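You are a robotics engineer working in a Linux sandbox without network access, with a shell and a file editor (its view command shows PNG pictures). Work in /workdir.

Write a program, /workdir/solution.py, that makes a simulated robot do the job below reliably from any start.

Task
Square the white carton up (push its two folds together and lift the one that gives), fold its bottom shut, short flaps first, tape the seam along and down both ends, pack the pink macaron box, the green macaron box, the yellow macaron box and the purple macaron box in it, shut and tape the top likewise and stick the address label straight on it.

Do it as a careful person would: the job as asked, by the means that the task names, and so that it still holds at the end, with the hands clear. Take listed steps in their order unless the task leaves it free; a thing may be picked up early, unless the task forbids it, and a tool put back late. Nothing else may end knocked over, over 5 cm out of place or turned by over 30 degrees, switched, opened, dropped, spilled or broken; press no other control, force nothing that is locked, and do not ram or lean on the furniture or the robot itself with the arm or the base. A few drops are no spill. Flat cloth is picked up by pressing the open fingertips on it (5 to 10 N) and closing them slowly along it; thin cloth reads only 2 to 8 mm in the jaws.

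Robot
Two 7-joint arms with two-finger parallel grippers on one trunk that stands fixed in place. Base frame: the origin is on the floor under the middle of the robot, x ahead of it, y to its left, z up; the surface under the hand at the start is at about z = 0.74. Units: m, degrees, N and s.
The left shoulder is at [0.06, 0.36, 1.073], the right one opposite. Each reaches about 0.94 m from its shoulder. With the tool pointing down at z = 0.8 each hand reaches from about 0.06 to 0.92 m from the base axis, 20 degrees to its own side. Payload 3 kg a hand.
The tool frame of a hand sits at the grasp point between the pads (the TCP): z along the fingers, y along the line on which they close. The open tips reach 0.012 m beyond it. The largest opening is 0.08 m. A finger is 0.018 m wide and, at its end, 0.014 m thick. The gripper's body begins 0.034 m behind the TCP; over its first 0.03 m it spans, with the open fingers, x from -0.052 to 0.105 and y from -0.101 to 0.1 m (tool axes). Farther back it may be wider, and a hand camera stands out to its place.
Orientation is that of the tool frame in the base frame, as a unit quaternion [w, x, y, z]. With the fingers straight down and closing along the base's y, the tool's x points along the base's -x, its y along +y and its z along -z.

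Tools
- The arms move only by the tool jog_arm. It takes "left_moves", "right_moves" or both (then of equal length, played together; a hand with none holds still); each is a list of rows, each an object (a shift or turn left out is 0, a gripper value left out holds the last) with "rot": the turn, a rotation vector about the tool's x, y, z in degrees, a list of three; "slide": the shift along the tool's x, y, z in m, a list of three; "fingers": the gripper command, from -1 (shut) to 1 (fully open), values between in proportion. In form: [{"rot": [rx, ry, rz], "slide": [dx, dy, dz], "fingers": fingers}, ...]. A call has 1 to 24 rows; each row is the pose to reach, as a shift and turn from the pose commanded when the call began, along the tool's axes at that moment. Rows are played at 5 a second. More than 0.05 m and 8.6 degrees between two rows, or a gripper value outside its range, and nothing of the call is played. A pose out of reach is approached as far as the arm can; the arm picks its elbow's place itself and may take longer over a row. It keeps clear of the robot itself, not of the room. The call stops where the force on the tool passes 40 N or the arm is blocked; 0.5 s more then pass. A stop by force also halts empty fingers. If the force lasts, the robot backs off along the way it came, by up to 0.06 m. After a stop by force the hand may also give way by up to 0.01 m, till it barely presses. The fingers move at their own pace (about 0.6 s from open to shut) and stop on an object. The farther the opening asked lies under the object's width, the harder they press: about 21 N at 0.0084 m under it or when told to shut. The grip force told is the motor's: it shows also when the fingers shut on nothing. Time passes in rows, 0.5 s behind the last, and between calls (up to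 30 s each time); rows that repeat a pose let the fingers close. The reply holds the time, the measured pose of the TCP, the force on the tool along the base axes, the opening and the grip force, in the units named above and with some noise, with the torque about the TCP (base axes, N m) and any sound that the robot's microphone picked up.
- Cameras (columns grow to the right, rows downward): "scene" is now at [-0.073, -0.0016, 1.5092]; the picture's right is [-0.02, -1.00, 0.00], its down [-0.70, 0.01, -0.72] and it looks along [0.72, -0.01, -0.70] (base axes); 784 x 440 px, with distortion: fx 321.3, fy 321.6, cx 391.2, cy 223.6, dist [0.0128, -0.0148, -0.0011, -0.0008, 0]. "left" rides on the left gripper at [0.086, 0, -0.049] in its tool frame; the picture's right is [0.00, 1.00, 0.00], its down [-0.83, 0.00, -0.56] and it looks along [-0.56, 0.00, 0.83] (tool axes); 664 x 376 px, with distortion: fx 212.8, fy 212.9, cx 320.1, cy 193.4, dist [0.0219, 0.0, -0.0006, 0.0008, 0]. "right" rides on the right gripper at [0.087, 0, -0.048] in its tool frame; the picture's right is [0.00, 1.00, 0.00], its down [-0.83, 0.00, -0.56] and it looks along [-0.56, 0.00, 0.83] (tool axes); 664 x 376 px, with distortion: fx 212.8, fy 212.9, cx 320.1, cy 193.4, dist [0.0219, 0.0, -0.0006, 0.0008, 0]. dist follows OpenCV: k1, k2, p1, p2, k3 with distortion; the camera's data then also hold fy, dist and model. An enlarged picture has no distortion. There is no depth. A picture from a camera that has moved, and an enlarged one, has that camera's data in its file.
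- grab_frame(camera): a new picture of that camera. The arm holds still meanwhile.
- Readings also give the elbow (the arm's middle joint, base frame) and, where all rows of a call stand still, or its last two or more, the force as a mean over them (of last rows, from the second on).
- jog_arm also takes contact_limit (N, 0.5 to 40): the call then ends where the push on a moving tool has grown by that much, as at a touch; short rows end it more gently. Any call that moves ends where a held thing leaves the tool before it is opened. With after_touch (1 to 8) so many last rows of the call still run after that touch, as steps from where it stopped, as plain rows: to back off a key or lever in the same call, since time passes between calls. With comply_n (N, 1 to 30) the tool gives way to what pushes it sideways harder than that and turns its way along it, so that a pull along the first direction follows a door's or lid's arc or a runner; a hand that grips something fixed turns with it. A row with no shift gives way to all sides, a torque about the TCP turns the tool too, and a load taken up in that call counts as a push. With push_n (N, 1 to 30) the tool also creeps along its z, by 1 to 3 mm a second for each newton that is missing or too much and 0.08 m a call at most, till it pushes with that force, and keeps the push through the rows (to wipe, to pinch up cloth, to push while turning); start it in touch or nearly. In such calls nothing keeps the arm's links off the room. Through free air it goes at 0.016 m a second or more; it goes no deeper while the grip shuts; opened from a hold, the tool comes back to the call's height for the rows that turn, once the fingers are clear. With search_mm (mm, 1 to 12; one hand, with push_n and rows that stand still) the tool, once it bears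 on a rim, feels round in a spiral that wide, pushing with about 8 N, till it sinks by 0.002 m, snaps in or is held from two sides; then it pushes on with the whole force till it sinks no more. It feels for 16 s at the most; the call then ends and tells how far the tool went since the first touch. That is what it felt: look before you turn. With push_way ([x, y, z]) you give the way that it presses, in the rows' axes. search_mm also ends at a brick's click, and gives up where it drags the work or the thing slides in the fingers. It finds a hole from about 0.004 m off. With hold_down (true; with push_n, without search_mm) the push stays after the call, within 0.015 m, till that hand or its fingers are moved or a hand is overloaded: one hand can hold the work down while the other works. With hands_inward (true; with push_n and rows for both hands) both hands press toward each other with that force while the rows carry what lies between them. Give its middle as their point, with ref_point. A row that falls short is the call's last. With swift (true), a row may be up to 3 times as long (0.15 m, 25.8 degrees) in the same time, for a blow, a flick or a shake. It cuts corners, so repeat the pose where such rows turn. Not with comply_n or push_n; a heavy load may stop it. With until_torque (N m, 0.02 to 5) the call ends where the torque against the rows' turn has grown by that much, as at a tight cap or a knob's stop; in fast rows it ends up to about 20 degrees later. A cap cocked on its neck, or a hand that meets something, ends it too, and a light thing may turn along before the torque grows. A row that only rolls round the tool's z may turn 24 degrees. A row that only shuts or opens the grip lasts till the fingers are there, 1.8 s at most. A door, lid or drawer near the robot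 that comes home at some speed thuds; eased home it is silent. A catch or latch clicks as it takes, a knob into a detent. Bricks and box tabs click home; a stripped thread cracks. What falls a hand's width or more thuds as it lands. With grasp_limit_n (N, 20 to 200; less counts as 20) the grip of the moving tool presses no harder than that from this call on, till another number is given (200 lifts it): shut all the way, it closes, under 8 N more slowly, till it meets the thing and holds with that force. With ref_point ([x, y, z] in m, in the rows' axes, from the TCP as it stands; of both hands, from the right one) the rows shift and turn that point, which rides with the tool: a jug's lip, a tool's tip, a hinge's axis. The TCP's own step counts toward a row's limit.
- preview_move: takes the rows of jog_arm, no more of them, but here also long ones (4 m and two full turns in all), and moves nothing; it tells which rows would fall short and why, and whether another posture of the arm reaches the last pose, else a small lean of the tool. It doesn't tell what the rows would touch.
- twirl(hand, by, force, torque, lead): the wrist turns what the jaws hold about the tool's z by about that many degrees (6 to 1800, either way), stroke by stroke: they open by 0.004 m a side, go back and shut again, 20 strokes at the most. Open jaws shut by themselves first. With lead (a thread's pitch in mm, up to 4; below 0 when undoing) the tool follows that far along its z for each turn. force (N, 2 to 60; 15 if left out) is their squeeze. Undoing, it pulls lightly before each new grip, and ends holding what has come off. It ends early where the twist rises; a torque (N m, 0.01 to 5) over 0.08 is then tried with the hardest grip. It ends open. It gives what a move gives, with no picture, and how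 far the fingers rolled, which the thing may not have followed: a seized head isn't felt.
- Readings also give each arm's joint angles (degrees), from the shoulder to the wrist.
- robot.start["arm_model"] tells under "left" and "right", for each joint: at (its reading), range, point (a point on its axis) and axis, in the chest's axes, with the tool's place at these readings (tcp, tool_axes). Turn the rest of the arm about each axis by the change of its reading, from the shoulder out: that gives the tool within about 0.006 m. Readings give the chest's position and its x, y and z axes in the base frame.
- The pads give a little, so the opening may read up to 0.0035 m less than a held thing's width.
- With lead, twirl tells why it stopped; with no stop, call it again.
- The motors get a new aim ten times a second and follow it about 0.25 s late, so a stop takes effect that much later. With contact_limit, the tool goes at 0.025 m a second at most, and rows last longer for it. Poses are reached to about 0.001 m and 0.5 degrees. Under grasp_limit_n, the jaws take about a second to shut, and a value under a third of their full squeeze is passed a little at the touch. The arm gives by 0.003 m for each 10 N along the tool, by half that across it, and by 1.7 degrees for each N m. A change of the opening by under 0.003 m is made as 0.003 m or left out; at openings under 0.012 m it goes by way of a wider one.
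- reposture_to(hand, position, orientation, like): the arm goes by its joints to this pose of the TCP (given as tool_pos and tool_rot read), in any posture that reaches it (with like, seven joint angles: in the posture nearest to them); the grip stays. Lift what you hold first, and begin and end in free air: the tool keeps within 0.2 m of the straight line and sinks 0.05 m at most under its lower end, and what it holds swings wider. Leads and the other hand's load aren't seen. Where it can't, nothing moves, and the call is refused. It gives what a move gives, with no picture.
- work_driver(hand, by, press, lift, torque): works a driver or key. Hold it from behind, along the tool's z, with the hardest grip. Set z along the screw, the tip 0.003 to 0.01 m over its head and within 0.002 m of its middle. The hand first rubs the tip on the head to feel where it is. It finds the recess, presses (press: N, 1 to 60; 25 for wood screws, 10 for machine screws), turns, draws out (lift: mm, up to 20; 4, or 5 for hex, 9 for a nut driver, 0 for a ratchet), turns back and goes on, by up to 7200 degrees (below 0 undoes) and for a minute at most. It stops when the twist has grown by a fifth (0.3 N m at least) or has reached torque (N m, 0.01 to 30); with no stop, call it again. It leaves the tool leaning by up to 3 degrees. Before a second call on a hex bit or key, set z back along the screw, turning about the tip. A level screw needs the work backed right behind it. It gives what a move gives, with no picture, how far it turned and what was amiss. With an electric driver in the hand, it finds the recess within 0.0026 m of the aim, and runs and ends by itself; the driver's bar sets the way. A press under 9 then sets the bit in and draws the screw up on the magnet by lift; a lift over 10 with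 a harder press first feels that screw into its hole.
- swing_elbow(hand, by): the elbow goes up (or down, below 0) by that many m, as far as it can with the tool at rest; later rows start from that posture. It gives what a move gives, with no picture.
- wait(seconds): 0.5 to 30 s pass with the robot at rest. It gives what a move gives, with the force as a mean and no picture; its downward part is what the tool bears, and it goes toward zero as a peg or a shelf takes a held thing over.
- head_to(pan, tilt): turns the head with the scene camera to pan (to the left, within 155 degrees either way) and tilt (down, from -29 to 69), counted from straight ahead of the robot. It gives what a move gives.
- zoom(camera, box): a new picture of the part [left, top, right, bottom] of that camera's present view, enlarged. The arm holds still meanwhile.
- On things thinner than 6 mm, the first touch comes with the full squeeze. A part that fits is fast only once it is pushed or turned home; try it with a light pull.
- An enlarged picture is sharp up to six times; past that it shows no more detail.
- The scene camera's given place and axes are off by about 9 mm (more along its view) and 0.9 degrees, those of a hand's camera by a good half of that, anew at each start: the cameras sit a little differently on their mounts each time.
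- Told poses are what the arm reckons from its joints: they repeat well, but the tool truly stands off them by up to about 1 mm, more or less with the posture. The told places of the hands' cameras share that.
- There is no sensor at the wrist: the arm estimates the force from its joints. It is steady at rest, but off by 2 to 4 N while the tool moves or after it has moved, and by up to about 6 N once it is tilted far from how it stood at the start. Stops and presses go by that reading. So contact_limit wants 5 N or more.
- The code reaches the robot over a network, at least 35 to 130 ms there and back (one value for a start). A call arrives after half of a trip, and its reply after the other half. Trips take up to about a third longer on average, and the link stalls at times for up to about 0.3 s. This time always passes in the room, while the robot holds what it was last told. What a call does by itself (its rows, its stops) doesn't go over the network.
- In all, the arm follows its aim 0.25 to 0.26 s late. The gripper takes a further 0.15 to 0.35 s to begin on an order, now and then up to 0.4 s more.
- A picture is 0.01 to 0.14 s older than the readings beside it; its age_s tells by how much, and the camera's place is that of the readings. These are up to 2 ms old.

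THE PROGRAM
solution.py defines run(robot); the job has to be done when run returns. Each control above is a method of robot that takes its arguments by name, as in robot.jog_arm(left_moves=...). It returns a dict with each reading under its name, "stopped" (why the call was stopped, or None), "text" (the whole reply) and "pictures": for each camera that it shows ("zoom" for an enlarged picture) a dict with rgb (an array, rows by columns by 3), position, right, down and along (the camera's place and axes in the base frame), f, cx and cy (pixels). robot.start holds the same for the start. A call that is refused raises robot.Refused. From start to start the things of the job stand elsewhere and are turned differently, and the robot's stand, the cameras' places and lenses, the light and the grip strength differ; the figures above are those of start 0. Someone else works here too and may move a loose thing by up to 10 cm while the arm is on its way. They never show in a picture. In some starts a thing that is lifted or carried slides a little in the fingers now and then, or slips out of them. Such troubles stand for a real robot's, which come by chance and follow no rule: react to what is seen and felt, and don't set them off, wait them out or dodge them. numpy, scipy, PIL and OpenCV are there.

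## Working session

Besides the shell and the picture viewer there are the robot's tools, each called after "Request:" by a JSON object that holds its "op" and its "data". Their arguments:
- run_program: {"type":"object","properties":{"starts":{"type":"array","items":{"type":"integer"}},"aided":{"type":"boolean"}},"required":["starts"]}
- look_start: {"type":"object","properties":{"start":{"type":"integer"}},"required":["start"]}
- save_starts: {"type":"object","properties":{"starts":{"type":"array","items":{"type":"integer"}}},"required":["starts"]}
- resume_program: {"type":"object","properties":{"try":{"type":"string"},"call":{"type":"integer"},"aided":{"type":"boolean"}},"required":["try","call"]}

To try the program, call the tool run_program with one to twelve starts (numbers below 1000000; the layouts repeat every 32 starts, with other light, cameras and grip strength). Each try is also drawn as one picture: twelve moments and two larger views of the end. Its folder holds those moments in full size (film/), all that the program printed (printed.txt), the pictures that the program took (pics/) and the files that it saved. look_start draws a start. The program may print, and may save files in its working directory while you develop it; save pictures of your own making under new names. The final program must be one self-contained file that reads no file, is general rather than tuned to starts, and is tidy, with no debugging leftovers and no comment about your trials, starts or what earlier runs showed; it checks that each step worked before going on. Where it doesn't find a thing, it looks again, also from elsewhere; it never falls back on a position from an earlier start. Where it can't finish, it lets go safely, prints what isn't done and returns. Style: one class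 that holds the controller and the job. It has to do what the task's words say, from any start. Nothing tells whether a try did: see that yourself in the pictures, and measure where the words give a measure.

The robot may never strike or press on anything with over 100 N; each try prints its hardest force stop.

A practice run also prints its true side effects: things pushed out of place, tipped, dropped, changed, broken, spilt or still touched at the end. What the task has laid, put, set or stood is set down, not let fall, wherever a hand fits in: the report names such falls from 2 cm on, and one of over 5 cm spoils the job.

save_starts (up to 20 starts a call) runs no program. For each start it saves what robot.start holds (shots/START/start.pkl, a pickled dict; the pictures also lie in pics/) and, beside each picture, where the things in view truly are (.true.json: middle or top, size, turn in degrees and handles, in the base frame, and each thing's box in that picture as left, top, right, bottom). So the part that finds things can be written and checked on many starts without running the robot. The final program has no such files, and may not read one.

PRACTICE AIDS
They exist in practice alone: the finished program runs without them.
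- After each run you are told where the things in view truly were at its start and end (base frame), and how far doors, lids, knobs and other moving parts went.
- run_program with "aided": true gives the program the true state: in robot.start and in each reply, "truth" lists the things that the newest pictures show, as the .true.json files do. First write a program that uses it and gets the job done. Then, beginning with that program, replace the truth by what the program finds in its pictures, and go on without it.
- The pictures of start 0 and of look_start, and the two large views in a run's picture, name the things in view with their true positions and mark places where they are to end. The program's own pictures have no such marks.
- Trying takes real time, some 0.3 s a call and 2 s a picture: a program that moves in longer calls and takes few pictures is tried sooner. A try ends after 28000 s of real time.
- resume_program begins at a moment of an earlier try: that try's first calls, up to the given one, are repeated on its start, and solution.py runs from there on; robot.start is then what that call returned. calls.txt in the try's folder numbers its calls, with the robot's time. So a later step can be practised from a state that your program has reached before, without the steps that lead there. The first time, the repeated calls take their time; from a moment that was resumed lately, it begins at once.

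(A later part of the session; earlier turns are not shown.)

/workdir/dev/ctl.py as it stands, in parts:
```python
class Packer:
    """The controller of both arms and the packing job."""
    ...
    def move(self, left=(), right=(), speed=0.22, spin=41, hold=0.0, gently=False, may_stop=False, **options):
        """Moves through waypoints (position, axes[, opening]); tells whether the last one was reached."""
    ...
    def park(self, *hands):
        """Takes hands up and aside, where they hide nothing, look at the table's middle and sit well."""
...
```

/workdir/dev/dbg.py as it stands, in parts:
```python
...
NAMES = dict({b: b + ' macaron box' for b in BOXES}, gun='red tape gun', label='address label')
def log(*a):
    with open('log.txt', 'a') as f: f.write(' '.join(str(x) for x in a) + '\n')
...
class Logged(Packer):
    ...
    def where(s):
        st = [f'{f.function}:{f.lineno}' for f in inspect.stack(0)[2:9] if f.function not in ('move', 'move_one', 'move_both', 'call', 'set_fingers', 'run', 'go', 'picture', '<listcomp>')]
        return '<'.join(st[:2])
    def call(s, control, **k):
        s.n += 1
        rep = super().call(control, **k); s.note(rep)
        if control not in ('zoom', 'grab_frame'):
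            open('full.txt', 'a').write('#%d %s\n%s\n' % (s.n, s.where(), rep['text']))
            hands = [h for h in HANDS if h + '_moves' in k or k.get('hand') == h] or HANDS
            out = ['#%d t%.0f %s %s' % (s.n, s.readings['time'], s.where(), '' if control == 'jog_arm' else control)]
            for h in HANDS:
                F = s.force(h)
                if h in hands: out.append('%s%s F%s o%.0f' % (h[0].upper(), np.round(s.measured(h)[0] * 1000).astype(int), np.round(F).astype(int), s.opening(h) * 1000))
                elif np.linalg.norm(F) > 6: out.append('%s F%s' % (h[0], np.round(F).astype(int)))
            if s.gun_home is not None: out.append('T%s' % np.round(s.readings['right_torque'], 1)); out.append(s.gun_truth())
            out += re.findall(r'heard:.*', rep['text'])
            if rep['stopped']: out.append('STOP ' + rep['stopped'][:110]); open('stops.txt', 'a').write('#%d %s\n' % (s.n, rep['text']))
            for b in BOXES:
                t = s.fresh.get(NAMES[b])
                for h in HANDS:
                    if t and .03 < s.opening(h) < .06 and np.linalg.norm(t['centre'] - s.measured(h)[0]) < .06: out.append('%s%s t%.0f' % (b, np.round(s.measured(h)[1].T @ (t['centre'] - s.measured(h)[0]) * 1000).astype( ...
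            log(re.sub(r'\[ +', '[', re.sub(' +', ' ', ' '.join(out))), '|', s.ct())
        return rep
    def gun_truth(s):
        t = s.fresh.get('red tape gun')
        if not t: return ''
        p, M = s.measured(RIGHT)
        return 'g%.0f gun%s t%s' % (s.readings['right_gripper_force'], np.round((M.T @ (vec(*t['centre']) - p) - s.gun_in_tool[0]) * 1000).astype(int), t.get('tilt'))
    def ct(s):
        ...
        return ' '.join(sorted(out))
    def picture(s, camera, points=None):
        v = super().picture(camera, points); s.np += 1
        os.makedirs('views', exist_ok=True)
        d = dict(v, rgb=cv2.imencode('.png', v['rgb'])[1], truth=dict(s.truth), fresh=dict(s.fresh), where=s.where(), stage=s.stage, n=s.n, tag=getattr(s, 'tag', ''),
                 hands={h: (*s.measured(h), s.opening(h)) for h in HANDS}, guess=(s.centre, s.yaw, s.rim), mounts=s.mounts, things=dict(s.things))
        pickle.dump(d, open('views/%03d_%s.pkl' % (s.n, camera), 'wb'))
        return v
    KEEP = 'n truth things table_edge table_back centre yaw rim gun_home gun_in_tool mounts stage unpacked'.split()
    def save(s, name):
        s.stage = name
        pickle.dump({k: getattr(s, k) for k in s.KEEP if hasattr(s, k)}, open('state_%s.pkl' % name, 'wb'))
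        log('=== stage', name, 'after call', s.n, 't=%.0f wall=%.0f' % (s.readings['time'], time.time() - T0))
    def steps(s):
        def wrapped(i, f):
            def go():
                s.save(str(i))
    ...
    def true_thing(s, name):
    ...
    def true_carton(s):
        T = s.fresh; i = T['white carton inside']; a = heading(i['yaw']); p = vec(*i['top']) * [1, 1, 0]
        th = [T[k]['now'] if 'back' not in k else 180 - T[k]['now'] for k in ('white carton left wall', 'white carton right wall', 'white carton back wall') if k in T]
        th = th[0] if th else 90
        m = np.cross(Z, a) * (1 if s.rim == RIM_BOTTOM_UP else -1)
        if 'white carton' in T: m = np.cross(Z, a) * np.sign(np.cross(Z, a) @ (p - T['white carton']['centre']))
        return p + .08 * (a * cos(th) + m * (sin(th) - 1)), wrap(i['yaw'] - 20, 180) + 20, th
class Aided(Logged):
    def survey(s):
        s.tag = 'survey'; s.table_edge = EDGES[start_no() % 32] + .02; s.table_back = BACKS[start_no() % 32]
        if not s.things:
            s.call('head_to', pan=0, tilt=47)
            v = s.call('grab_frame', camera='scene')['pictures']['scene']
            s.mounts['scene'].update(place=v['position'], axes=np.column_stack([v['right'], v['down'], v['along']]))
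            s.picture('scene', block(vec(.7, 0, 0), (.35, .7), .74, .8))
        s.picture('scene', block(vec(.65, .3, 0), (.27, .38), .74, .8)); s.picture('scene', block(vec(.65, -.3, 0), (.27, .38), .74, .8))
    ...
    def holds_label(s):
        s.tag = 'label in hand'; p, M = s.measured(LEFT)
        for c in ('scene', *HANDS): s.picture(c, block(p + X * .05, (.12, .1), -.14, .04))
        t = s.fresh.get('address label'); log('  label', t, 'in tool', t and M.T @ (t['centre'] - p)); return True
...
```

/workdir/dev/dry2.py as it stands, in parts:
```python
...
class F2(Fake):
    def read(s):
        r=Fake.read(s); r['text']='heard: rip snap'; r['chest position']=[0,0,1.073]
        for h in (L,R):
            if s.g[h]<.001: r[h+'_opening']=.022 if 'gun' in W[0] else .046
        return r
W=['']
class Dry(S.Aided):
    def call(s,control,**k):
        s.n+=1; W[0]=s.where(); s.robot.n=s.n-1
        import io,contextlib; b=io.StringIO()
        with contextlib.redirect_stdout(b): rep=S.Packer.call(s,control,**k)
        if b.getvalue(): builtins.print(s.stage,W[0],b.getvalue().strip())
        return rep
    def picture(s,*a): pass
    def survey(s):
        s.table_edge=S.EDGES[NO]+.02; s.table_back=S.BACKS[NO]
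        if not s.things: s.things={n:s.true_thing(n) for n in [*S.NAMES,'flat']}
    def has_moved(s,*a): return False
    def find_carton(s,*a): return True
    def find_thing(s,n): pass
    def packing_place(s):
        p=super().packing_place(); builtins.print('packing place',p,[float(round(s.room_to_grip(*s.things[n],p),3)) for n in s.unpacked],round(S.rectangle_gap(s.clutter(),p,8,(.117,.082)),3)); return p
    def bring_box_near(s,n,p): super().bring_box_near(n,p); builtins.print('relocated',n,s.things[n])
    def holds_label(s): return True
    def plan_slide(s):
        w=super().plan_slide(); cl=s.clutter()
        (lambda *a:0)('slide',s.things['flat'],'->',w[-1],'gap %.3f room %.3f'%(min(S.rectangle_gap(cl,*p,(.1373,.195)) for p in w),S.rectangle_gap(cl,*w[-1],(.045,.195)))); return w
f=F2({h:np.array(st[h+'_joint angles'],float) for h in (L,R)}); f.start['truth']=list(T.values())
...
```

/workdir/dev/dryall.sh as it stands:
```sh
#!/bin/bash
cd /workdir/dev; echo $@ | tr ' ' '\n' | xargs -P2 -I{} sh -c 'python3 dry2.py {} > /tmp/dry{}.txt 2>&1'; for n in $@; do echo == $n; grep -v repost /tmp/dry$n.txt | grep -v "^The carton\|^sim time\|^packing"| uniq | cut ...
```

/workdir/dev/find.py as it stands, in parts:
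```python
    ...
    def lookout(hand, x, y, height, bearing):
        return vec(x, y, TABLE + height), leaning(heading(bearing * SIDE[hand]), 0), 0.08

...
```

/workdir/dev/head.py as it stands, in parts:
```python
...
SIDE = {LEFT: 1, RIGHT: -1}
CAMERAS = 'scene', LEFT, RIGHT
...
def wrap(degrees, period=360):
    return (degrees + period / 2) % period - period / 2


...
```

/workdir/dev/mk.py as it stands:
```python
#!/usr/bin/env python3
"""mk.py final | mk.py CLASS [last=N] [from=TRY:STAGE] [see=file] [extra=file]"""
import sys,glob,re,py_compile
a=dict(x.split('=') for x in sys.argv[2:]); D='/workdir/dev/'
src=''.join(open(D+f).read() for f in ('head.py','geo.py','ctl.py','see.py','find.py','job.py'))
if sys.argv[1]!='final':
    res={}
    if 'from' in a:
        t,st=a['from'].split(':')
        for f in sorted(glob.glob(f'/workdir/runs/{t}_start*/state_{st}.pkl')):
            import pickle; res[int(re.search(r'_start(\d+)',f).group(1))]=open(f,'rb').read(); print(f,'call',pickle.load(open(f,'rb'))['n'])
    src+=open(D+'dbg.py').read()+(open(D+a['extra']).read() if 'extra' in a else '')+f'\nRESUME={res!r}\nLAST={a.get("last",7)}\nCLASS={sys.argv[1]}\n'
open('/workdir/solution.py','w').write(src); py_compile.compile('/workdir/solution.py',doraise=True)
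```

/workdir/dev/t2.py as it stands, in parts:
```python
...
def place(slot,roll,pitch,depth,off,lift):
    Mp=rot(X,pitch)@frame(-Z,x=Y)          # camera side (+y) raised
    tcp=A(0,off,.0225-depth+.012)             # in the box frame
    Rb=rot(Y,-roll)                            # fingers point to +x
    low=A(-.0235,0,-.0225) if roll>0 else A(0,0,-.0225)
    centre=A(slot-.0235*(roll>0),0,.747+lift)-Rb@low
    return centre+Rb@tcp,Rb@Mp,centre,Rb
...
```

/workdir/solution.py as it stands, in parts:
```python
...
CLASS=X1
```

```bash
cd /workdir/dev; python3 - <<'E'
s=open('dbg.py').read()
s=s[:s.index("class Aided")]+'''    def err(s, name):
        try:
            if name != 'flat' and NAMES[name] not in s.fresh: return 'no truth'
            c, y = s.true_thing(name); e = s.things[name]
            return 'err %s %.0f' % (np.round((e[0] - c)[:2] * 1000).astype(int), wrap(e[1] - y, 180))
        except KeyError: return 'no truth'
    def locate(s, *a, **k):
        r = super().locate(*a, **k); s.shares = getattr(s, 'shares', [])[-3:] + [r]; return r
    def sight(s, name, cameras, least):
        s.tag = 'sight ' + name; old = s.things[name]; ok = super().sight(name, cameras, least)
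        log('  sight', name, cameras, ok, '%.2f' % s.shares[-1][1], 'moved', np.round((s.things[name][0] - old[0])[:2] * 1000).astype(int), s.err(name)); return ok
    def scan_table(s, names):
        s.tag = 'scan'; N = list(names); super().scan_table(names); s.fresh = dict(s.truth)
        log('  scan', ' | '.join('%s %s %.0f %s' % (n, np.round(s.things[n][0][:2], 3), s.things[n][1], s.err(n)) for n in N), 'edge', s.table_edge, s.table_back)
    def calibrate(s):
        s.tag = 'calib'; ok = super().calibrate()
        log('  calib', ok, (np.array(list(s.corrections.values())) * ([1000] * 3 + [1] * 3)).round(1).tolist()); return ok
    def find_carton(s, short, long, cameras=CAMERAS):
        s.tag = 'carton %d %d' % (short, long); old = s.centre, s.yaw; ok = super().find_carton(short, long, cameras)
        st, sh = max(s.shares[-2:], key=lambda f: f[1])
        try: c, yaw, th = s.true_carton(); e = 'err %s %.1f' % (np.round((st[:2] - c[:2]) * 1000).astype(int), wrap(st[2] - yaw, 180))
        except KeyError: e = ''
        log('  carton', ok, '%.2f' % sh, np.round(st[3:]).astype(int), 'moved', np.round((s.centre - old[0])[:2] * 1000).astype(int), round(s.yaw - old[1]), e)
        return ok
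    def seen_in_fingers(s):
        s.tag = 'held ' + s.held['colour']; st, sh = super().seen_in_fingers()
        log('  held', np.round((st - s.held.get('seen', 0)) * ([1000] * 3 + [1] * 3), 1), '%.2f' % sh); return st, sh
    def colour_share(s, views, colour, points):
        r = super().colour_share(views, colour, points); log('  share', colour, '%.3f' % r); return r
    def views_of(s, centre, reach, *a):
        if reach == (0.1, 0.1): s.tag = 'label in hand'
        return super().views_of(centre, reach, *a)
    def find_stripe(s, views, place):
        r = super().find_stripe(views, place); st, sh = s.shares[-1]; t = s.fresh.get('address label')
        log('  stripe', r, '%.2f' % sh, np.round((st[:2] - place[:2]) * 1000), t and (t['centre'], wrap(t['yaw'] + 90 - s.yaw, 180), t['tilt'])); return r
def run(robot):
    CLASS(robot).run()
'''
s=s.replace("if s.gun_home is not None: out.append","if s.held and s.held['colour'] == 'red': out.append").replace("s.gun_in_tool[0]","s.held['pose'][0]")
s=s.replace("d = dict(v, rgb=","d = dict(v, tones=None, corrections=dict(s.corrections), held=s.held, rgb=")
s=s.replace("gun_home gun_in_tool mounts","held corrections mounts")
s=s.replace("'picture', '<listcomp>')","'picture', '<listcomp>', 'views_of')")
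open('dbg.py','w').write(s)
s=open('dry2.py').read()
s=s.replace("class Dry(S.Aided):","class Dry(S.Logged):")
s=s.replace("""    def picture(s,*a): pass
    def survey(s):
""","""    def picture(s,*a): pass
    def views_of(s,*a): return [None]
    def fit(s,m,c,g,*a): return g,1
    def locate(s,look,v,g,*a): return g,1
    def note_thing(s,*a): pass
    def sight(s,n,*a): return n!='label'
    def seen_in_fingers(s): return np.zeros(6),1
    def colour_share(s,*a): return 1
    def find_stripe(s,*a): return 0
    def measure_table(s): pass
    def note_mount(s,*a): pass
    def survey(s):
""").replace("""[*S.NAMES,'flat']}
""","""[*S.NAMES,'flat']}
        s.park(); S.Packer.calibrate(s)
        for x, y, bearing in ((0.55, 0.38, 160), (0.68, 0.3, 100), (0.62, 0.45, 60)):
            s.move(**{hand: [s.lookout(hand, x, y * S.SIDE[hand], 0.38, bearing)] for hand in (L,R)}); s.park()
""").replace("    def holds_label(s): return True\n","").replace("if s.g[h]<.001: r[h+'_opening']=.022 if 'gun' in W[0] else .046","if s.g[h]<.001: r[h+'_opening']=.022 if W[1] in '26' else .046").replace("W=['']","W=['','']").replace("W[0]=s.where();","W[0]=s.where(); W[1]=s.stage;")
open('dry2.py','w').write(s)
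E
./mk.py Logged && time ./dryall.sh 0 1 2 3 4 5 6 7 8 9 10 11 12 13 14 15
```

```text
== 0
== 1
== 2
2 roll_tape:974<round_corner:991 !! call 88 clear (0.088, 2, 27, 0) r err 0.000 lim (3, 5) low 0.962 q[ 50 -10  11 156 161  66 -45]
2 roll_tape:974<round_corner:991 !! call 89 clear (0.142, 0, 27, 12) r err 0.000 lim (0, 5) low 0.900 q[ 56  -2   9 156 164  68 -69]
2 roll_tape:974<tape_seam:1025 !! call 90 clear (0.178, 0, 28, 12) r err 0.000 lim (0, 5) low 0.894 q[ 56  -1   9 156 164  69 -69]
2 roll_tape:974<tape_end:981 !! call 91 clear (0.177, 0, 28, 12) r err 0.000 lim (0, 5) low 0.894 q[ 56  -1   9 156 164  69 -69]
2 roll_tape:974<tape_end:983 !! call 92 clear (0.176, 0, 4, 14) r err 0.000 lim (1, 5) low 0.894 q[ 56  -1   8 156 163  69 -69]
2 roll_tape:974<tape_end:984 !! call 93 clear (0.176, 0, 4, 14) r err 0.000 lim (1, 5) low 0.852 q[ 53   7  11 155 163  76 -72]
== 3
== 4
== 5
== 6
== 7
== 8
== 9
== 10
relocated purple (array([ 0.782, -0.38 ,  0.   ]), -86.0)
2 roll_tape:974<round_corner:991 !! call 102 clear (0.138, 0, 28, 12) r err 0.000 lim (5, 5) low 0.900 q[ 34   0  27 154 159  68 -67]
2 roll_tape:974<tape_seam:1025 !! call 103 clear (0.169, 0, 28, 12) r err 0.000 lim (5, 5) low 0.894 q[ 34   1  27 154 159  69 -68]
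2 roll_tape:974<tape_end:981 !! call 104 clear (0.169, 0, 28, 12) r err 0.000 lim (5, 5) low 0.894 q[ 34   1  27 154 159  69 -68]
2 roll_tape:974<tape_end:983 !! call 105 clear (0.168, 0, 28, 12) r err 0.000 lim (5, 5) low 0.894 q[ 34   1  27 154 159  69 -68]
2 roll_tape:974<tape_end:984 !! call 106 clear (0.171, 0, 28, 12) r err 0.000 lim (5, 5) low 0.852 q[ 30  10  29 153 157  74 -74]
== 11
== 12
== 13
== 14
2 tape_seam:1027<<module>:52 !! call 96 clear (0.095, 8, 27, 0) r err 0.000 lim (5, 5) low 0.931 q[ 16 -18  33 150 158  65   5]
== 15
0 park:342<carry_box:1155 !! call 23 clear (0.456, 13, 24, 26) r err 0.011 lim (26, 4) low 0.884 q[ 14 -14  -7 125   9  67 -87]
relocated purple (array([ 0.782, -0.46 ,  0.   ]), -150.0)
real	2m1.340s
user	3m57.954s
sys	0m1.197s
```

Request:
{"op": "run_program", "data": {"starts": [0,2,5,10,13,15], "aided": true}}

```text
start 0: the program ran to its end; ended at 249 s after 131 calls; force stops 0; side effects: none; picture: runs/029_start0/film.png
truly, at the start (base frame, m): white carton middle [0.615, 0.119, 0.742], turned -71.0 degrees; pink macaron box middle [0.623, 0.31, 0.762], turned -176.0 degrees; white carton inside top [0.568, 0.103, 0.823], turned -71.0 degrees; green macaron box middle [0.604, 0.462, 0.762], turned -57.0 degrees; yellow macaron box middle [0.685, -0.491, 0.762], turned -63.0 degrees; purple macaron box middle [0.852, -0.442, 0.762], turned 114.0 degrees; address label middle [0.795, 0.37, 0.815], turned -111.0 degrees; white carton back bottom flap middle [0.575, -0.063, 0.751], turned to 0.0 degrees (shut 90.0, open 0.0); red tape gun middle [0.677, -0.237, 0.769], turned -3.0 degrees; white carton back wall middle [0.667, -0.032, 0.751], turned to 178.0 degrees (shut 90.0, open 0.0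); white carton front bottom flap middle [0.524, 0.088, 0.742], turned to 0.0 degrees (shut 90.0, open 0.0); white carton left bottom flap middle [0.517, 0.123, 0.748], turned to 0.0 degrees (shut 90.0, open 0.0); white carton back top flap middle [0.758, -0.002, 0.751], turned to 0.0 degrees (shut 90.0, open 0.0); rose topped shell middle [0.62, 0.755, 0.76], turned -90.0 degrees; shell saucer middle [0.62, 0.755, 0.742], turned -90.0 degrees; white carton left wall middle [0.604, 0.152, 0.748], turned to 2.0 degrees (shut 90.0, open 0.0)
truly, at the end (base frame, m): white carton middle [0.625, 0.093, 0.876], turned 157.0 degrees; pink macaron box middle [0.623, 0.31, 0.762], turned -176.0 degrees; green macaron box middle [0.604, 0.462, 0.762], turned -57.0 degrees; yellow macaron box middle [0.685, -0.491, 0.762], turned -63.0 degrees; purple macaron box middle [0.852, -0.442, 0.762], turned 114.0 degrees; address label middle [0.795, 0.37, 0.815], turned -111.0 degrees; white carton front bottom flap middle [0.612, 0.063, 0.957], turned to 53.0 degrees (shut 90.0, open 0.0); white carton right bottom flap middle [0.519, 0.047, 0.929], turned to 88.8 degrees (shut 90.0, open 0.0); white carton back bottom flap middle [0.568, -0.025, 0.957], turned to 52.9 degrees (shut 90.0, open 0.0); white carton right wall middle [0.482, 0.064, 0.876], turned to 87.6 degrees (shut 90.0, open 0.0); white carton back wall middle [0.555, -0.055, 0.876], turned to 92.4 degrees (shut 90.0, open 0.0); white carton left bottom flap middle [0.661, -0.009, 0.929], turned to 88.8 degrees (shut 90.0, open 0.0); white carton left wall middle [0.698, -0.027, 0.876], turned to 87.6 degrees (shut 90.0, open 0.0); red tape gun middle [0.691, -0.238, 0.769], turned -3.0 degrees; white carton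 front top flap middle [0.625, 0.092, 0.78], turned to 1.3 degrees (shut 90.0, open 0.0); white carton right top flap middle [0.483, 0.065, 0.784], turned to 0.0 degrees (shut 90.0, open 0.0)
truly, parts that move: white carton back bottom flap turns from 90 (shut) to 0 (open) degrees: 0 at the start, -78.4 to 90.1 on the way, 52.9 at the end; white carton back wall turns from 90 (shut) to 0 (open) degrees: 178 at the start, 54.1 to 178 on the way, 92.4 at the end; white carton front bottom flap turns from 90 (shut) to 0 (open) degrees: 0 at the start, -78.3 to 90 on the way, 53 at the end; white carton left bottom flap turns from 90 (shut) to 0 (open) degrees: 0 at the start, 0 to 118.2 on the way, 88.8 at the end; white carton back top flap turns from 90 (shut) to 0 (open) degrees: 0 at the start, 0 to 2.6 on the way, 1.4 at the end; white carton left wall turns from 90 (shut) to 0 (open) degrees: 2 at the start, 2 to 125.9 on the way, 87.6 at the end; white carton left top flap turns from 90 (shut) to 0 (open) degrees: 0 at the start, 0 to 0 on the way, 0 at the end; white carton front top flap turns from 90 (shut) to 0 (open) degrees: 0 at the start, 0 to 1.6 on the way, 1.3 at the end
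Stopped because the tape did not take on the end wall. Not done: tape the bottom; turn the carton upright; pack the boxes; fold the top shut; tape the top; stick the label on

start 2: the program ran to its end; ended at 561 s after 289 calls; force stops 0; side effects: none; picture: runs/029_start2/film.png
truly, at the start (base frame, m): white carton middle [0.588, 0.138, 0.742], turned -77.0 degrees; pink macaron box middle [0.527, 0.317, 0.762], turned -11.0 degrees; white carton inside top [0.539, 0.127, 0.823], turned -77.0 degrees; green macaron box middle [0.498, 0.463, 0.762], turned -13.0 degrees; yellow macaron box middle [0.526, -0.461, 0.762], turned -39.0 degrees; purple macaron box middle [0.66, -0.462, 0.762], turned 112.0 degrees; address label middle [0.712, 0.384, 0.815], turned -105.0 degrees; white carton left bottom flap middle [0.49, 0.151, 0.748], turned to 0.0 degrees (shut 90.0, open 0.0); white carton left wall middle [0.58, 0.172, 0.748], turned to 2.0 degrees (shut 90.0, open 0.0); white carton front bottom flap middle [0.494, 0.116, 0.742], turned to 0.0 degrees (shut 90.0, open 0.0); red tape gun middle [0.665, -0.256, 0.769], turned 0.0 degrees; white carton left top flap middle [0.67, 0.193, 0.748], turned to 0.0 degrees (shut 90.0, open 0.0); white carton back wall middle [0.624, -0.018, 0.751], turned to 178.0 degrees (shut 90.0, open 0.0); white carton front top flap middle [0.681, 0.16, 0.742], turned to 0.0 degrees (shut 90.0, open 0.0); white carton back bottom flap middle [0.531, -0.04, 0.751], turned to 0.0 degrees (shut 90.0, open 0.0); label feeder middle [0.737, 0.378, 0.777], turned -105.0 degrees
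truly, at the end (base frame, m): white carton middle [0.542, 0.096, 0.797], turned -23.0 degrees; pink macaron box middle [0.594, -0.014, 0.77], turned -112.0 degrees; white carton inside top [0.51, 0.021, 0.748], turned -23.0 degrees; green macaron box middle [0.434, 0.053, 0.77], turned -113.0 degrees; yellow macaron box middle [0.551, 0.006, 0.769], turned -112.0 degrees; address label middle [0.712, 0.384, 0.815], turned -105.0 degrees; white carton front top flap middle [0.529, 0.066, 0.878], turned to 52.5 degrees (shut 90.0, open 0.0); white carton back top flap middle [0.497, -0.027, 0.878], turned to 53.0 degrees (shut 90.0, open 0.0); white carton left top flap middle [0.443, 0.05, 0.85], turned to 88.8 degrees (shut 90.0, open 0.0); white carton right top flap middle [0.583, -0.012, 0.85], turned to 88.8 degrees (shut 90.0, open 0.0); red tape gun middle [0.667, -0.257, 0.769], turned 0.0 degrees; white carton back wall middle [0.484, -0.057, 0.797], turned to 92.3 degrees (shut 90.0, open 0.0); label feeder middle [0.737, 0.378, 0.777], turned -105.0 degrees; white carton left wall middle [0.405, 0.064, 0.797], turned to 87.7 degrees (shut 90.0, open 0.0); white carton right wall middle [0.621, -0.026, 0.797], turned to 87.7 degrees (shut 90.0, open 0.0); white carton front bottom flap middle [0.526, 0.058, 0.742], turned to 90.0 degrees (shut 90.0, open 0.0)
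truly, parts that move: white carton left bottom flap turns from 90 (shut) to 0 (open) degrees: 0 at the start, 0 to 119.9 on the way, 89.7 at the end; white carton left wall turns from 90 (shut) to 0 (open) degrees: 2 at the start, 2 to 125.5 on the way, 87.7 at the end; white carton front bottom flap turns from 90 (shut) to 0 (open) degrees: 0 at the start, -79.2 to 90.3 on the way, 90 at the end; white carton left top flap turns from 90 (shut) to 0 (open) degrees: 0 at the start, -99.2 to 122.5 on the way, 88.8 at the end; white carton back wall turns from 90 (shut) to 0 (open) degrees: 178 at the start, 54.5 to 178 on the way, 92.3 at the end; white carton front top flap turns from 90 (shut) to 0 (open) degrees: 0 at the start, -85.7 to 90.3 on the way, 52.5 at the end; white carton back bottom flap turns from 90 (shut) to 0 (open) degrees: 0 at the start, -78 to 90.3 on the way, 90 at the end; white carton right bottom flap turns from 90 (shut) to 0 (open) degrees: -0 at the start, -0 to 122.6 on the way, 89.8 at the end
Stopped because the flaps are not held shut. Not done: tape the top; stick the label on

start 5: the program ran to its end; ended at 742 s after 377 calls; force stops 0; side effects: purple macaron box was let fall 2 cm into its place; picture: runs/029_start5/film.png
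truly, at the start (base frame, m): pink macaron box middle [0.585, 0.314, 0.762], turned 1.0 degrees; white carton inside top [0.668, 0.139, 0.823], turned -109.0 degrees; green macaron box middle [0.602, 0.479, 0.762], turned 156.0 degrees; yellow macaron box middle [0.618, -0.475, 0.762], turned -146.0 degrees; purple macaron box middle [0.868, -0.399, 0.762], turned 9.0 degrees; address label middle [0.761, 0.372, 0.815], turned -79.0 degrees; white carton left bottom flap middle [0.639, 0.186, 0.748], turned to 0.0 degrees (shut 90.0, open 0.0); white carton front bottom flap middle [0.624, 0.154, 0.742], turned to 0.0 degrees (shut 90.0, open 0.0); white carton right bottom flap middle [0.564, -0.031, 0.745], turned to -0.0 degrees (shut 90.0, open 0.0); white carton back bottom flap middle [0.572, 0.003, 0.751], turned to 0.0 degrees (shut 90.0, open 0.0); white carton back wall middle [0.663, -0.028, 0.751], turned to 178.0 degrees (shut 90.0, open 0.0); white carton back top flap middle [0.754, -0.06, 0.751], turned to 0.0 degrees (shut 90.0, open 0.0); white carton left wall middle [0.727, 0.156, 0.748], turned to 2.0 degrees (shut 90.0, open 0.0); red tape gun middle [0.746, -0.264, 0.769], turned 8.0 degrees; label feeder middle [0.786, 0.377, 0.777], turned -79.0 degrees; white carton left top flap middle [0.814, 0.126, 0.748], turned to 0.0 degrees (shut 90.0, open 0.0)
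truly, at the end (base frame, m): white carton middle [0.62, 0.096, 0.797], turned -23.0 degrees; pink macaron box middle [0.669, -0.016, 0.77], turned -112.0 degrees; white carton inside top [0.588, 0.021, 0.748], turned -23.0 degrees; green macaron box middle [0.511, 0.049, 0.77], turned 66.0 degrees; purple macaron box middle [0.562, 0.034, 0.769], turned -115.0 degrees; address label middle [0.605, 0.05, 0.855], turned -114.0 degrees; white carton front top flap middle [0.604, 0.058, 0.853], turned to 90.2 degrees (shut 90.0, open 0.0); white carton left top flap middle [0.521, 0.05, 0.849], turned to 89.9 degrees (shut 90.0, open 0.0); white carton back top flap middle [0.578, -0.02, 0.853], turned to 89.9 degrees (shut 90.0, open 0.0); white carton back wall middle [0.563, -0.057, 0.797], turned to 92.4 degrees (shut 90.0, open 0.0); white carton left wall middle [0.483, 0.064, 0.797], turned to 87.6 degrees (shut 90.0, open 0.0); white carton right top flap middle [0.661, -0.011, 0.849], turned to 90.0 degrees (shut 90.0, open 0.0); red tape gun middle [0.746, -0.26, 0.769], turned 8.0 degrees; label feeder middle [0.786, 0.377, 0.777], turned -79.0 degrees; white carton right wall middle [0.699, -0.026, 0.797], turned to 87.6 degrees (shut 90.0, open 0.0); white carton left bottom flap middle [0.521, 0.05, 0.745], turned to 89.7 degrees (shut 90.0, open 0.0)
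truly, parts that move: white carton left bottom flap turns from 90 (shut) to 0 (open) degrees: 0 at the start, 0 to 117.7 on the way, 89.7 at the end; white carton front bottom flap turns from 90 (shut) to 0 (open) degrees: 0 at the start, -79 to 90.3 on the way, 90 at the end; white carton right bottom flap turns from 90 (shut) to 0 (open) degrees: -0 at the start, -0 to 121.5 on the way, 89.7 at the end; white carton back bottom flap turns from 90 (shut) to 0 (open) degrees: 0 at the start, -77.8 to 90.3 on the way, 90 at the end; white carton back wall turns from 90 (shut) to 0 (open) degrees: 178 at the start, 54.5 to 178 on the way, 92.4 at the end; white carton back top flap turns from 90 (shut) to 0 (open) degrees: 0 at the start, -86.8 to 90.3 on the way, 89.9 at the end; white carton left wall turns from 90 (shut) to 0 (open) degrees: 2 at the start, 2 to 125.5 on the way, 87.6 at the end; white carton left top flap turns from 90 (shut) to 0 (open) degrees: 0 at the start, -97.3 to 121.4 on the way, 89.9 at the end
The carton is packed, taped and labelled.

start 10: the program ran to its end; ended at 112 s after 63 calls; force stops 0; side effects: none; picture: runs/029_start10/film.png
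truly, at the start (base frame, m): white carton middle [0.645, 0.18, 0.742], turned -90.0 degrees; pink macaron box middle [0.64, 0.382, 0.762], turned -63.0 degrees; white carton inside top [0.595, 0.18, 0.823], turned -90.0 degrees; green macaron box middle [0.566, 0.515, 0.762], turned -15.0 degrees; yellow macaron box middle [0.591, -0.398, 0.762], turned 63.0 degrees; purple macaron box middle [0.851, -0.033, 0.762], turned -86.0 degrees; address label middle [0.755, 0.4, 0.815], turned -90.0 degrees; white carton back bottom flap middle [0.549, 0.02, 0.751], turned to 0.0 degrees (shut 90.0, open 0.0); white carton back wall middle [0.645, 0.02, 0.751], turned to 178.0 degrees (shut 90.0, open 0.0); white carton left bottom flap middle [0.553, 0.215, 0.748], turned to 0.0 degrees (shut 90.0, open 0.0); red tape gun middle [0.664, -0.201, 0.769], turned 2.0 degrees; label feeder middle [0.781, 0.4, 0.777], turned -90.0 degrees; white carton left wall middle [0.645, 0.215, 0.748], turned to 2.0 degrees (shut 90.0, open 0.0); white carton front bottom flap middle [0.549, 0.18, 0.742], turned to 0.0 degrees (shut 90.0, open 0.0); white carton back top flap middle [0.741, 0.02, 0.751], turned to 0.0 degrees (shut 90.0, open 0.0); white carton left top flap middle [0.737, 0.215, 0.748], turned to 0.0 degrees (shut 90.0, open 0.0)
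truly, at the end (base frame, m): white carton middle [0.645, 0.18, 0.742], turned -90.0 degrees; pink macaron box middle [0.64, 0.382, 0.762], turned -63.0 degrees; white carton inside top [0.595, 0.18, 0.823], turned -90.0 degrees; green macaron box middle [0.566, 0.515, 0.762], turned -15.0 degrees; yellow macaron box middle [0.591, -0.398, 0.762], turned 63.0 degrees; purple macaron box middle [0.851, -0.033, 0.762], turned -86.0 degrees; address label middle [0.755, 0.4, 0.815], turned -90.0 degrees; white carton left bottom flap middle [0.553, 0.215, 0.748], turned to 0.0 degrees (shut 90.0, open 0.0); red tape gun middle [0.664, -0.201, 0.769], turned 2.0 degrees; white carton front bottom flap middle [0.549, 0.18, 0.742], turned to 0.0 degrees (shut 90.0, open 0.0); white carton left wall middle [0.645, 0.215, 0.748], turned to 2.0 degrees (shut 90.0, open 0.0); white carton left top flap middle [0.737, 0.215, 0.748], turned to 0.0 degrees (shut 90.0, open 0.0); label feeder middle [0.781, 0.4, 0.777], turned -90.0 degrees; white carton front top flap middle [0.741, 0.18, 0.742], turned to 0.0 degrees (shut 90.0, open 0.0)
truly, parts that move: white carton back bottom flap turns from 90 (shut) to 0 (open) degrees: 0 at the start, 0 to 0 on the way, 0 at the end; white carton back wall turns from 90 (shut) to 0 (open) degrees: 178 at the start, 178 to 178 on the way, 178 at the end; white carton left bottom flap turns from 90 (shut) to 0 (open) degrees: 0 at the start, 0 to 0 on the way, 0 at the end; white carton left wall turns from 90 (shut) to 0 (open) degrees: 2 at the start, 2 to 2 on the way, 2 at the end; white carton front bottom flap turns from 90 (shut) to 0 (open) degrees: 0 at the start, 0 to 0 on the way, 0 at the end; white carton back top flap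 turns from 90 (shut) to 0 (open) degrees: 0 at the start, 0 to 0 on the way, 0 at the end; white carton left top flap turns from 90 (shut) to 0 (open) degrees: 0 at the start, 0 to 0 on the way, 0 at the end; white carton front top flap turns from 90 (shut) to 0 (open) degrees: 0 at the start, 0 to 0 on the way, 0 at the end
Stopped because the purple box could not be gripped. Not done: square the carton up; fold its bottom shut; tape the bottom; turn the carton upright; pack the boxes; fold the top shut; tape the top; stick the label on

start 13: the program ran to its end; ended at 322 s after 170 calls; force stops 0; side effects: none; picture: runs/029_start13/film.png
truly, at the start (base frame, m): white carton middle [0.695, 0.13, 0.742], turned -90.0 degrees; pink macaron box middle [0.796, 0.456, 0.762], turned -3.0 degrees; white carton inside top [0.645, 0.13, 0.823], turned -90.0 degrees; green macaron box middle [0.658, 0.355, 0.762], turned -176.0 degrees; yellow macaron box middle [0.835, -0.44, 0.762], turned -38.0 degrees; purple macaron box middle [0.728, -0.408, 0.762], turned 88.0 degrees; address label middle [0.805, 0.35, 0.815], turned -90.0 degrees; red tape gun middle [0.714, -0.251, 0.769], turned 2.0 degrees; white carton right bottom flap middle [0.603, -0.065, 0.745], turned to -0.0 degrees (shut 90.0, open 0.0); white carton back bottom flap middle [0.599, -0.03, 0.751], turned to 0.0 degrees (shut 90.0, open 0.0); white carton left bottom flap middle [0.602, 0.165, 0.748], turned to 0.0 degrees (shut 90.0, open 0.0); white carton right wall middle [0.695, -0.065, 0.745], turned to 2.0 degrees (shut 90.0, open 0.0); white carton back wall middle [0.695, -0.03, 0.751], turned to 178.0 degrees (shut 90.0, open 0.0); white carton front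 bottom flap middle [0.599, 0.13, 0.742], turned to 0.0 degrees (shut 90.0, open 0.0); white carton left wall middle [0.695, 0.165, 0.748], turned to 2.0 degrees (shut 90.0, open 0.0); white carton back top flap middle [0.791, -0.03, 0.751], turned to 0.0 degrees (shut 90.0, open 0.0)
truly, at the end (base frame, m): white carton middle [0.622, 0.095, 0.876], turned 158.0 degrees; pink macaron box middle [0.796, 0.456, 0.762], turned -3.0 degrees; white carton inside top [0.592, 0.019, 0.926], turned 158.0 degrees; green macaron box middle [0.658, 0.355, 0.762], turned -176.0 degrees; yellow macaron box middle [0.835, -0.44, 0.762], turned -38.0 degrees; purple macaron box middle [0.728, -0.408, 0.762], turned 88.0 degrees; address label middle [0.805, 0.35, 0.815], turned -90.0 degrees; white carton front bottom flap middle [0.607, 0.057, 0.932], turned to 90.2 degrees (shut 90.0, open 0.0); white carton right bottom flap middle [0.517, 0.047, 0.928], turned to 90.0 degrees (shut 90.0, open 0.0); white carton back bottom flap middle [0.57, -0.017, 0.932], turned to 90.0 degrees (shut 90.0, open 0.0); white carton right wall middle [0.48, 0.064, 0.876], turned to 87.7 degrees (shut 90.0, open 0.0); white carton back wall middle [0.555, -0.054, 0.876], turned to 92.3 degrees (shut 90.0, open 0.0); white carton left bottom flap middle [0.66, -0.007, 0.928], turned to 90.0 degrees (shut 90.0, open 0.0); white carton left wall middle [0.697, -0.023, 0.876], turned to 87.7 degrees (shut 90.0, open 0.0); white carton front top flap middle [0.622, 0.094, 0.78], turned to 1.7 degrees (shut 90.0, open 0.0); white carton right top flap middle [0.48, 0.064, 0.784], turned to -0.0 degrees (shut 90.0, open 0.0)
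truly, parts that move: white carton right bottom flap turns from 90 (shut) to 0 (open) degrees: -0 at the start, -0 to 117.7 on the way, 90 at the end; white carton back bottom flap turns from 90 (shut) to 0 (open) degrees: 0 at the start, -78.5 to 90.3 on the way, 90 at the end; white carton left bottom flap turns from 90 (shut) to 0 (open) degrees: 0 at the start, 0 to 123.2 on the way, 90 at the end; white carton right wall turns from 90 (shut) to 0 (open) degrees: 2 at the start, 2 to 125.9 on the way, 87.7 at the end; white carton back wall turns from 90 (shut) to 0 (open) degrees: 178 at the start, 54.1 to 178 on the way, 92.3 at the end; white carton front bottom flap turns from 90 (shut) to 0 (open) degrees: 0 at the start, -78.8 to 90.3 on the way, 90.2 at the end; white carton left wall turns from 90 (shut) to 0 (open) degrees: 2 at the start, 2 to 125.9 on the way, 87.7 at the end; white carton back top flap turns from 90 (shut) to 0 (open) degrees: 0 at the start, 0 to 2.6 on the way, 1 at the end
Stopped because the tape was not cut. Not done: tape the bottom; turn the carton upright; pack the boxes; fold the top shut; tape the top; stick the label on

start 15: the program ran to its end; ended at 132 s after 75 calls; force stops 0; side effects: none; picture: runs/029_start15/film.png
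truly, at the start (base frame, m): pink macaron box middle [0.596, 0.34, 0.762], turned -8.0 degrees; white carton inside top [0.536, 0.154, 0.823], turned -94.0 degrees; green macaron box middle [0.595, 0.489, 0.762], turned -20.0 degrees; yellow macaron box middle [0.606, -0.414, 0.762], turned -44.0 degrees; purple macaron box middle [0.837, -0.434, 0.762], turned -150.0 degrees; address label middle [0.736, 0.39, 0.815], turned -97.0 degrees; white carton left bottom flap middle [0.496, 0.193, 0.748], turned to 0.0 degrees (shut 90.0, open 0.0); white carton front bottom flap middle [0.489, 0.158, 0.742], turned to 0.0 degrees (shut 90.0, open 0.0); white carton left wall middle [0.588, 0.186, 0.748], turned to 2.0 degrees (shut 90.0, open 0.0); white carton left top flap middle [0.68, 0.179, 0.748], turned to 0.0 degrees (shut 90.0, open 0.0); white carton right bottom flap middle [0.479, -0.037, 0.745], turned to -0.0 degrees (shut 90.0, open 0.0); white carton right wall middle [0.571, -0.044, 0.745], turned to 2.0 degrees (shut 90.0, open 0.0); white carton front top flap middle [0.681, 0.144, 0.742], turned to 0.0 degrees (shut 90.0, open 0.0); white carton back bottom flap middle [0.477, -0.002, 0.751], turned to 0.0 degrees (shut 90.0, open 0.0); red tape gun middle [0.679, -0.229, 0.769], turned 7.0 degrees; white carton back wall middle [0.574, -0.009, 0.751], turned to 178.0 degrees (shut 90.0, open 0.0)
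truly, at the end (base frame, m): pink macaron box middle [0.596, 0.34, 0.762], turned -8.0 degrees; white carton inside top [0.536, 0.154, 0.823], turned -94.0 degrees; green macaron box middle [0.595, 0.489, 0.762], turned -20.0 degrees; yellow macaron box middle [0.606, -0.414, 0.762], turned -44.0 degrees; purple macaron box middle [0.837, -0.434, 0.762], turned -150.0 degrees; address label middle [0.736, 0.39, 0.815], turned -97.0 degrees; white carton left bottom flap middle [0.496, 0.193, 0.748], turned to 0.0 degrees (shut 90.0, open 0.0); white carton left wall middle [0.588, 0.186, 0.748], turned to 2.0 degrees (shut 90.0, open 0.0); red tape gun middle [0.679, -0.229, 0.769], turned 7.0 degrees; white carton front bottom flap middle [0.489, 0.158, 0.742], turned to 0.0 degrees (shut 90.0, open 0.0); white carton left top flap middle [0.68, 0.179, 0.748], turned to 0.0 degrees (shut 90.0, open 0.0); label feeder middle [0.761, 0.387, 0.777], turned -97.0 degrees; white carton front top flap middle [0.681, 0.144, 0.742], turned to 0.0 degrees (shut 90.0, open 0.0)
truly, parts that move: white carton left bottom flap turns from 90 (shut) to 0 (open) degrees: 0 at the start, 0 to 0 on the way, 0 at the end; white carton front bottom flap turns from 90 (shut) to 0 (open) degrees: 0 at the start, 0 to 0 on the way, 0 at the end; white carton left wall turns from 90 (shut) to 0 (open) degrees: 2 at the start, 2 to 2 on the way, 2 at the end; white carton left top flap turns from 90 (shut) to 0 (open) degrees: 0 at the start, 0 to 0 on the way, 0 at the end; white carton right bottom flap turns from 90 (shut) to 0 (open) degrees: -0 at the start, -0 to -0 on the way, -0 at the end; white carton right wall turns from 90 (shut) to 0 (open) degrees: 2 at the start, 2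 to 2 on the way, 2 at the end; white carton front top flap turns from 90 (shut) to 0 (open) degrees: 0 at the start, 0 to 0 on the way, 0 at the end; white carton back bottom flap turns from 90 (shut) to 0 (open) degrees: 0 at the start, 0 to 0 on the way, 0 at the end
Stopped because the purple box could not be gripped. Not done: square the carton up; fold its bottom shut; tape the bottom; turn the carton upright; pack the boxes; fold the top shut; tape the top; stick the label on
```

```bash
cd /workdir/runs; sed 's/ | .*//' 029_start10/log.txt | head -24 | cut -c1-200; echo; grep "  scan" 029_start*/log.txt | cut -c1-330; sed 's/ | .*//' 029_start15/log.txt | sed -n 13,24p | cut -c1-200
```

```text
=== stage 0 after call 0 t=0 wall=0
#1 t3 park:342<survey:560 L[540 280 1130] F[0 2 0] o80 R[540 -280 1130] F[0 0 1] o80
#2 t4 survey:561<square_up:790 head_to L[540 280 1130] F[0 1 1] o80 R[540 -280 1130] F[1 2 1] o80
  sight flat ['scene'] True 0.77 moved [ 11 120] err [16 20] -1
#8 t7 calibrate:541<calibrate:1431 L[716 320 1071] F[0 0 1] o80 R[716 -80 1071] F[0 0 0] o80
#11 t11 calibrate:541<calibrate:1431 L[531 270 1070] F[2 0 1] o80 R[531 -30 1070] F[2 -1 0] o80
#14 t14 calibrate:541<calibrate:1431 L[631 250 890] F[1 1 1] o80 R[632 -10 889] F[-1 1 0] o80
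#17 t17 park:342<calibrate:543 L[540 281 1129] F[1 1 1] o80 R[540 -280 1130] F[0 2 0] o80
#18 t18 park:348<calibrate:543 reposture_to R[540 -280 1130] F[0 0 0] o80
  sight flat ['scene'] True 0.99 moved [0 0] err [1 0] 0
  calib True [[8.1, 0.7, -12.0, -0.5, 0.7, -0.9], [-1.3, -2.6, -3.2, -0.0, -0.1, -0.1], [5.0, -6.6, 8.4, -0.3, -0.4, -0.1]]
#23 t23 scan_table:495<scan_table:1428 L[550 380 1120] F[1 0 1] o80 R[550 -380 1120] F[0 1 1] o80
#26 t25 park:342<scan_table:498 L[540 280 1130] F[0 3 2] o80 R[540 -280 1130] F[-1 -2 1] o80
  scan gun [ 0.663 -0.203] 2 err [-1 -2] 0
#27 t42 take_box:1129<carry_box:1145 R[840 -26 870] F[1 0 0] o80
  sight purple ['right'] True 0.70 moved [-1 -3] err [ 2 -2] 0
#29 t44 take_box:1133<carry_box:1145 R[844 -28 800] F[1 1 1] o80
#30 t46 take_box:1134<carry_box:1145 R[844 -28 778] F[0 2 0] o80 STOP stopped in row 1 (right hand): the force on the tool changed by as much as was asked; the commanded pose now l
#31 t46 take_box:1139<carry_box:1145 R[844 -27 778] F[0 2 0] o80
#32 t51 park:342<take_box:1140 R[538 -278 1128] F[0 0 2] o80
#33 t55 take_box:1129<carry_box:1145 R[843 -29 872] F[1 -1 0] o80
  sight purple ['right'] True 0.70 moved [0 0] err [ 1 -2] 0
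#35 t57 take_box:1133<carry_box:1145 R[847 -28 802] F[-1 0 1] o80
#36 t59 take_box:1134<carry_box:1145 R[847 -28 778] F[0 -1 1] o80 STOP stopped in row 1 (right hand): the force on the tool changed by as much as was asked; the commanded pose now l

029_start0/log.txt:  scan gun [ 0.677 -0.238] -3 err [ 0 -1] 0 | label [0.796 0.372] -21 err [1 2] 0 | pink [0.623 0.311] 4 err [0 1] 0 | green [0.603 0.463] -57 err [-1  1] 0 | yellow [ 0.688 -0.493] -63 err [ 3 -2] 0 | purple [ 0.856 -0.442] -66 err [4 0] 0 edge 0.49800000000000016 0.9740000000000006
029_start10/log.txt:  scan gun [ 0.663 -0.203] 2 err [-1 -2] 0 | label [0.755 0.401] 0 err [0 1] 0 | pink [0.64  0.383] -63 err [0 1] 0 | green [0.565 0.515] -15 err [-1  0] 0 | yellow [ 0.594 -0.399] 64 err [ 3 -1] 1 | purple [ 0.853 -0.032] -86 err [2 1] 0 edge 0.4460000000000001 0.8260000000000005
029_start13/log.txt:  scan flat [0.697 0.056] 0 err [2 6] 0 edge None None
029_start13/log.txt:  scan gun [ 0.713 -0.251] 2 err [-1  0] 0 | label [0.804 0.352] 0 err [-1  2] 0 | pink [0.795 0.459] -2 err [-1  3] 1 | green [0.657 0.356] 4 err [-1  1] -0 | yellow [ 0.839 -0.439] -38 err [4 1] -0 | purple [ 0.732 -0.408] -92 err [4 0] -0 edge 0.49800000000000016 0.9500000000000006
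029_start15/log.txt:  scan flat [0.576 0.079] -4 err [-3  8] 0 edge None None
029_start15/log.txt:  scan gun [ 0.676 -0.23 ] 7 err [-3 -1] 0 | label [0.739 0.39 ] -7 err [3 0] 0 | pink [0.598 0.341] -8 err [2 1] -0 | green [0.599 0.49 ] -20 err [4 1] -0 | yellow [ 0.604 -0.416] -44 err [-2 -2] -0 | purple [ 0.836 -0.437] 29 err [-1 -3] -1 edge 0.4500000000000001 0.8780000000000006
029_start2/log.txt:  scan gun [ 0.663 -0.257] -0 err [-2 -1] -0 | label [0.713 0.386] -15 err [1 2] 0 | pink [0.527 0.318] -11 err [0 1] -0 | green [0.498 0.465] -13 err [0 2] -0 | yellow [ 0.526 -0.462] -39 err [ 0 -1] -0 | purple [ 0.66  -0.463] -68 err [ 0 -1] -0 edge 0.3940000000000001 0.8020000000000005
029_start5/log.txt:  scan gun [ 0.744 -0.266] 8 err [-2 -2] -0 | label [0.759 0.372] 12 err [-2  0] 1 | pink [0.584 0.314] 1 err [-1  0] -0 | green [0.6   0.479] -23 err [-2  0] 1 | yellow [ 0.619 -0.476] 34 err [ 1 -1] 0 | purple [ 0.87  -0.399] 9 err [2 0] 0 edge 0.49400000000000016 0.8780000000000006
  calib True [[0.9, 4.1, -17.3, 0.4, -0.1, 0.3], [1.0, 3.6, -0.9, -0.3, -0.8, 0.5], [-3.7, -3.9, 1.5, 0.3, 0.0, 0.6]]
#28 t30 scan_table:495<scan_table:1428 L[550 380 1120] F[-2 1 -1] o80 R[550 -380 1120] F[-1 -2 0] o80
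#31 t32 park:342<scan_table:498 L[540 280 1131] F[1 3 -1] o80 R[540 -280 1130] F[1 -3 -1] o80
#34 t48 scan_table:495<scan_table:1428 L[679 300 1120] F[1 1 -3] o80 R[679 -300 1120] F[2 -2 0] o80
#37 t51 park:342<scan_table:498 L[541 280 1130] F[1 4 0] o80 R[541 -281 1129] F[0 -1 0] o80
  scan gun [ 0.676 -0.23 ] 7 err [-3 -1] 0
#38 t58 take_box:1129<carry_box:1145 R[841 -429 872] F[-1 -3 -1] o80
  sight purple ['right'] True 0.95 moved [0 3] err [-1  0] -1
#40 t59 take_box:1133<carry_box:1145 R[840 -426 802] F[0 -2 -1] o80
#41 t61 take_box:1134<carry_box:1145 R[840 -426 778] F[-1 -2 1] o80 STOP stopped in row 1 (right hand): the force on the tool changed by as much as was asked; the commanded pose now l
#42 t63 take_box:1139<carry_box:1145 R[840 -426 778] F[-1 -2 2] o80
#43 t67 park:342<take_box:1140 R[540 -279 1128] F[-1 -1 0] o80
```

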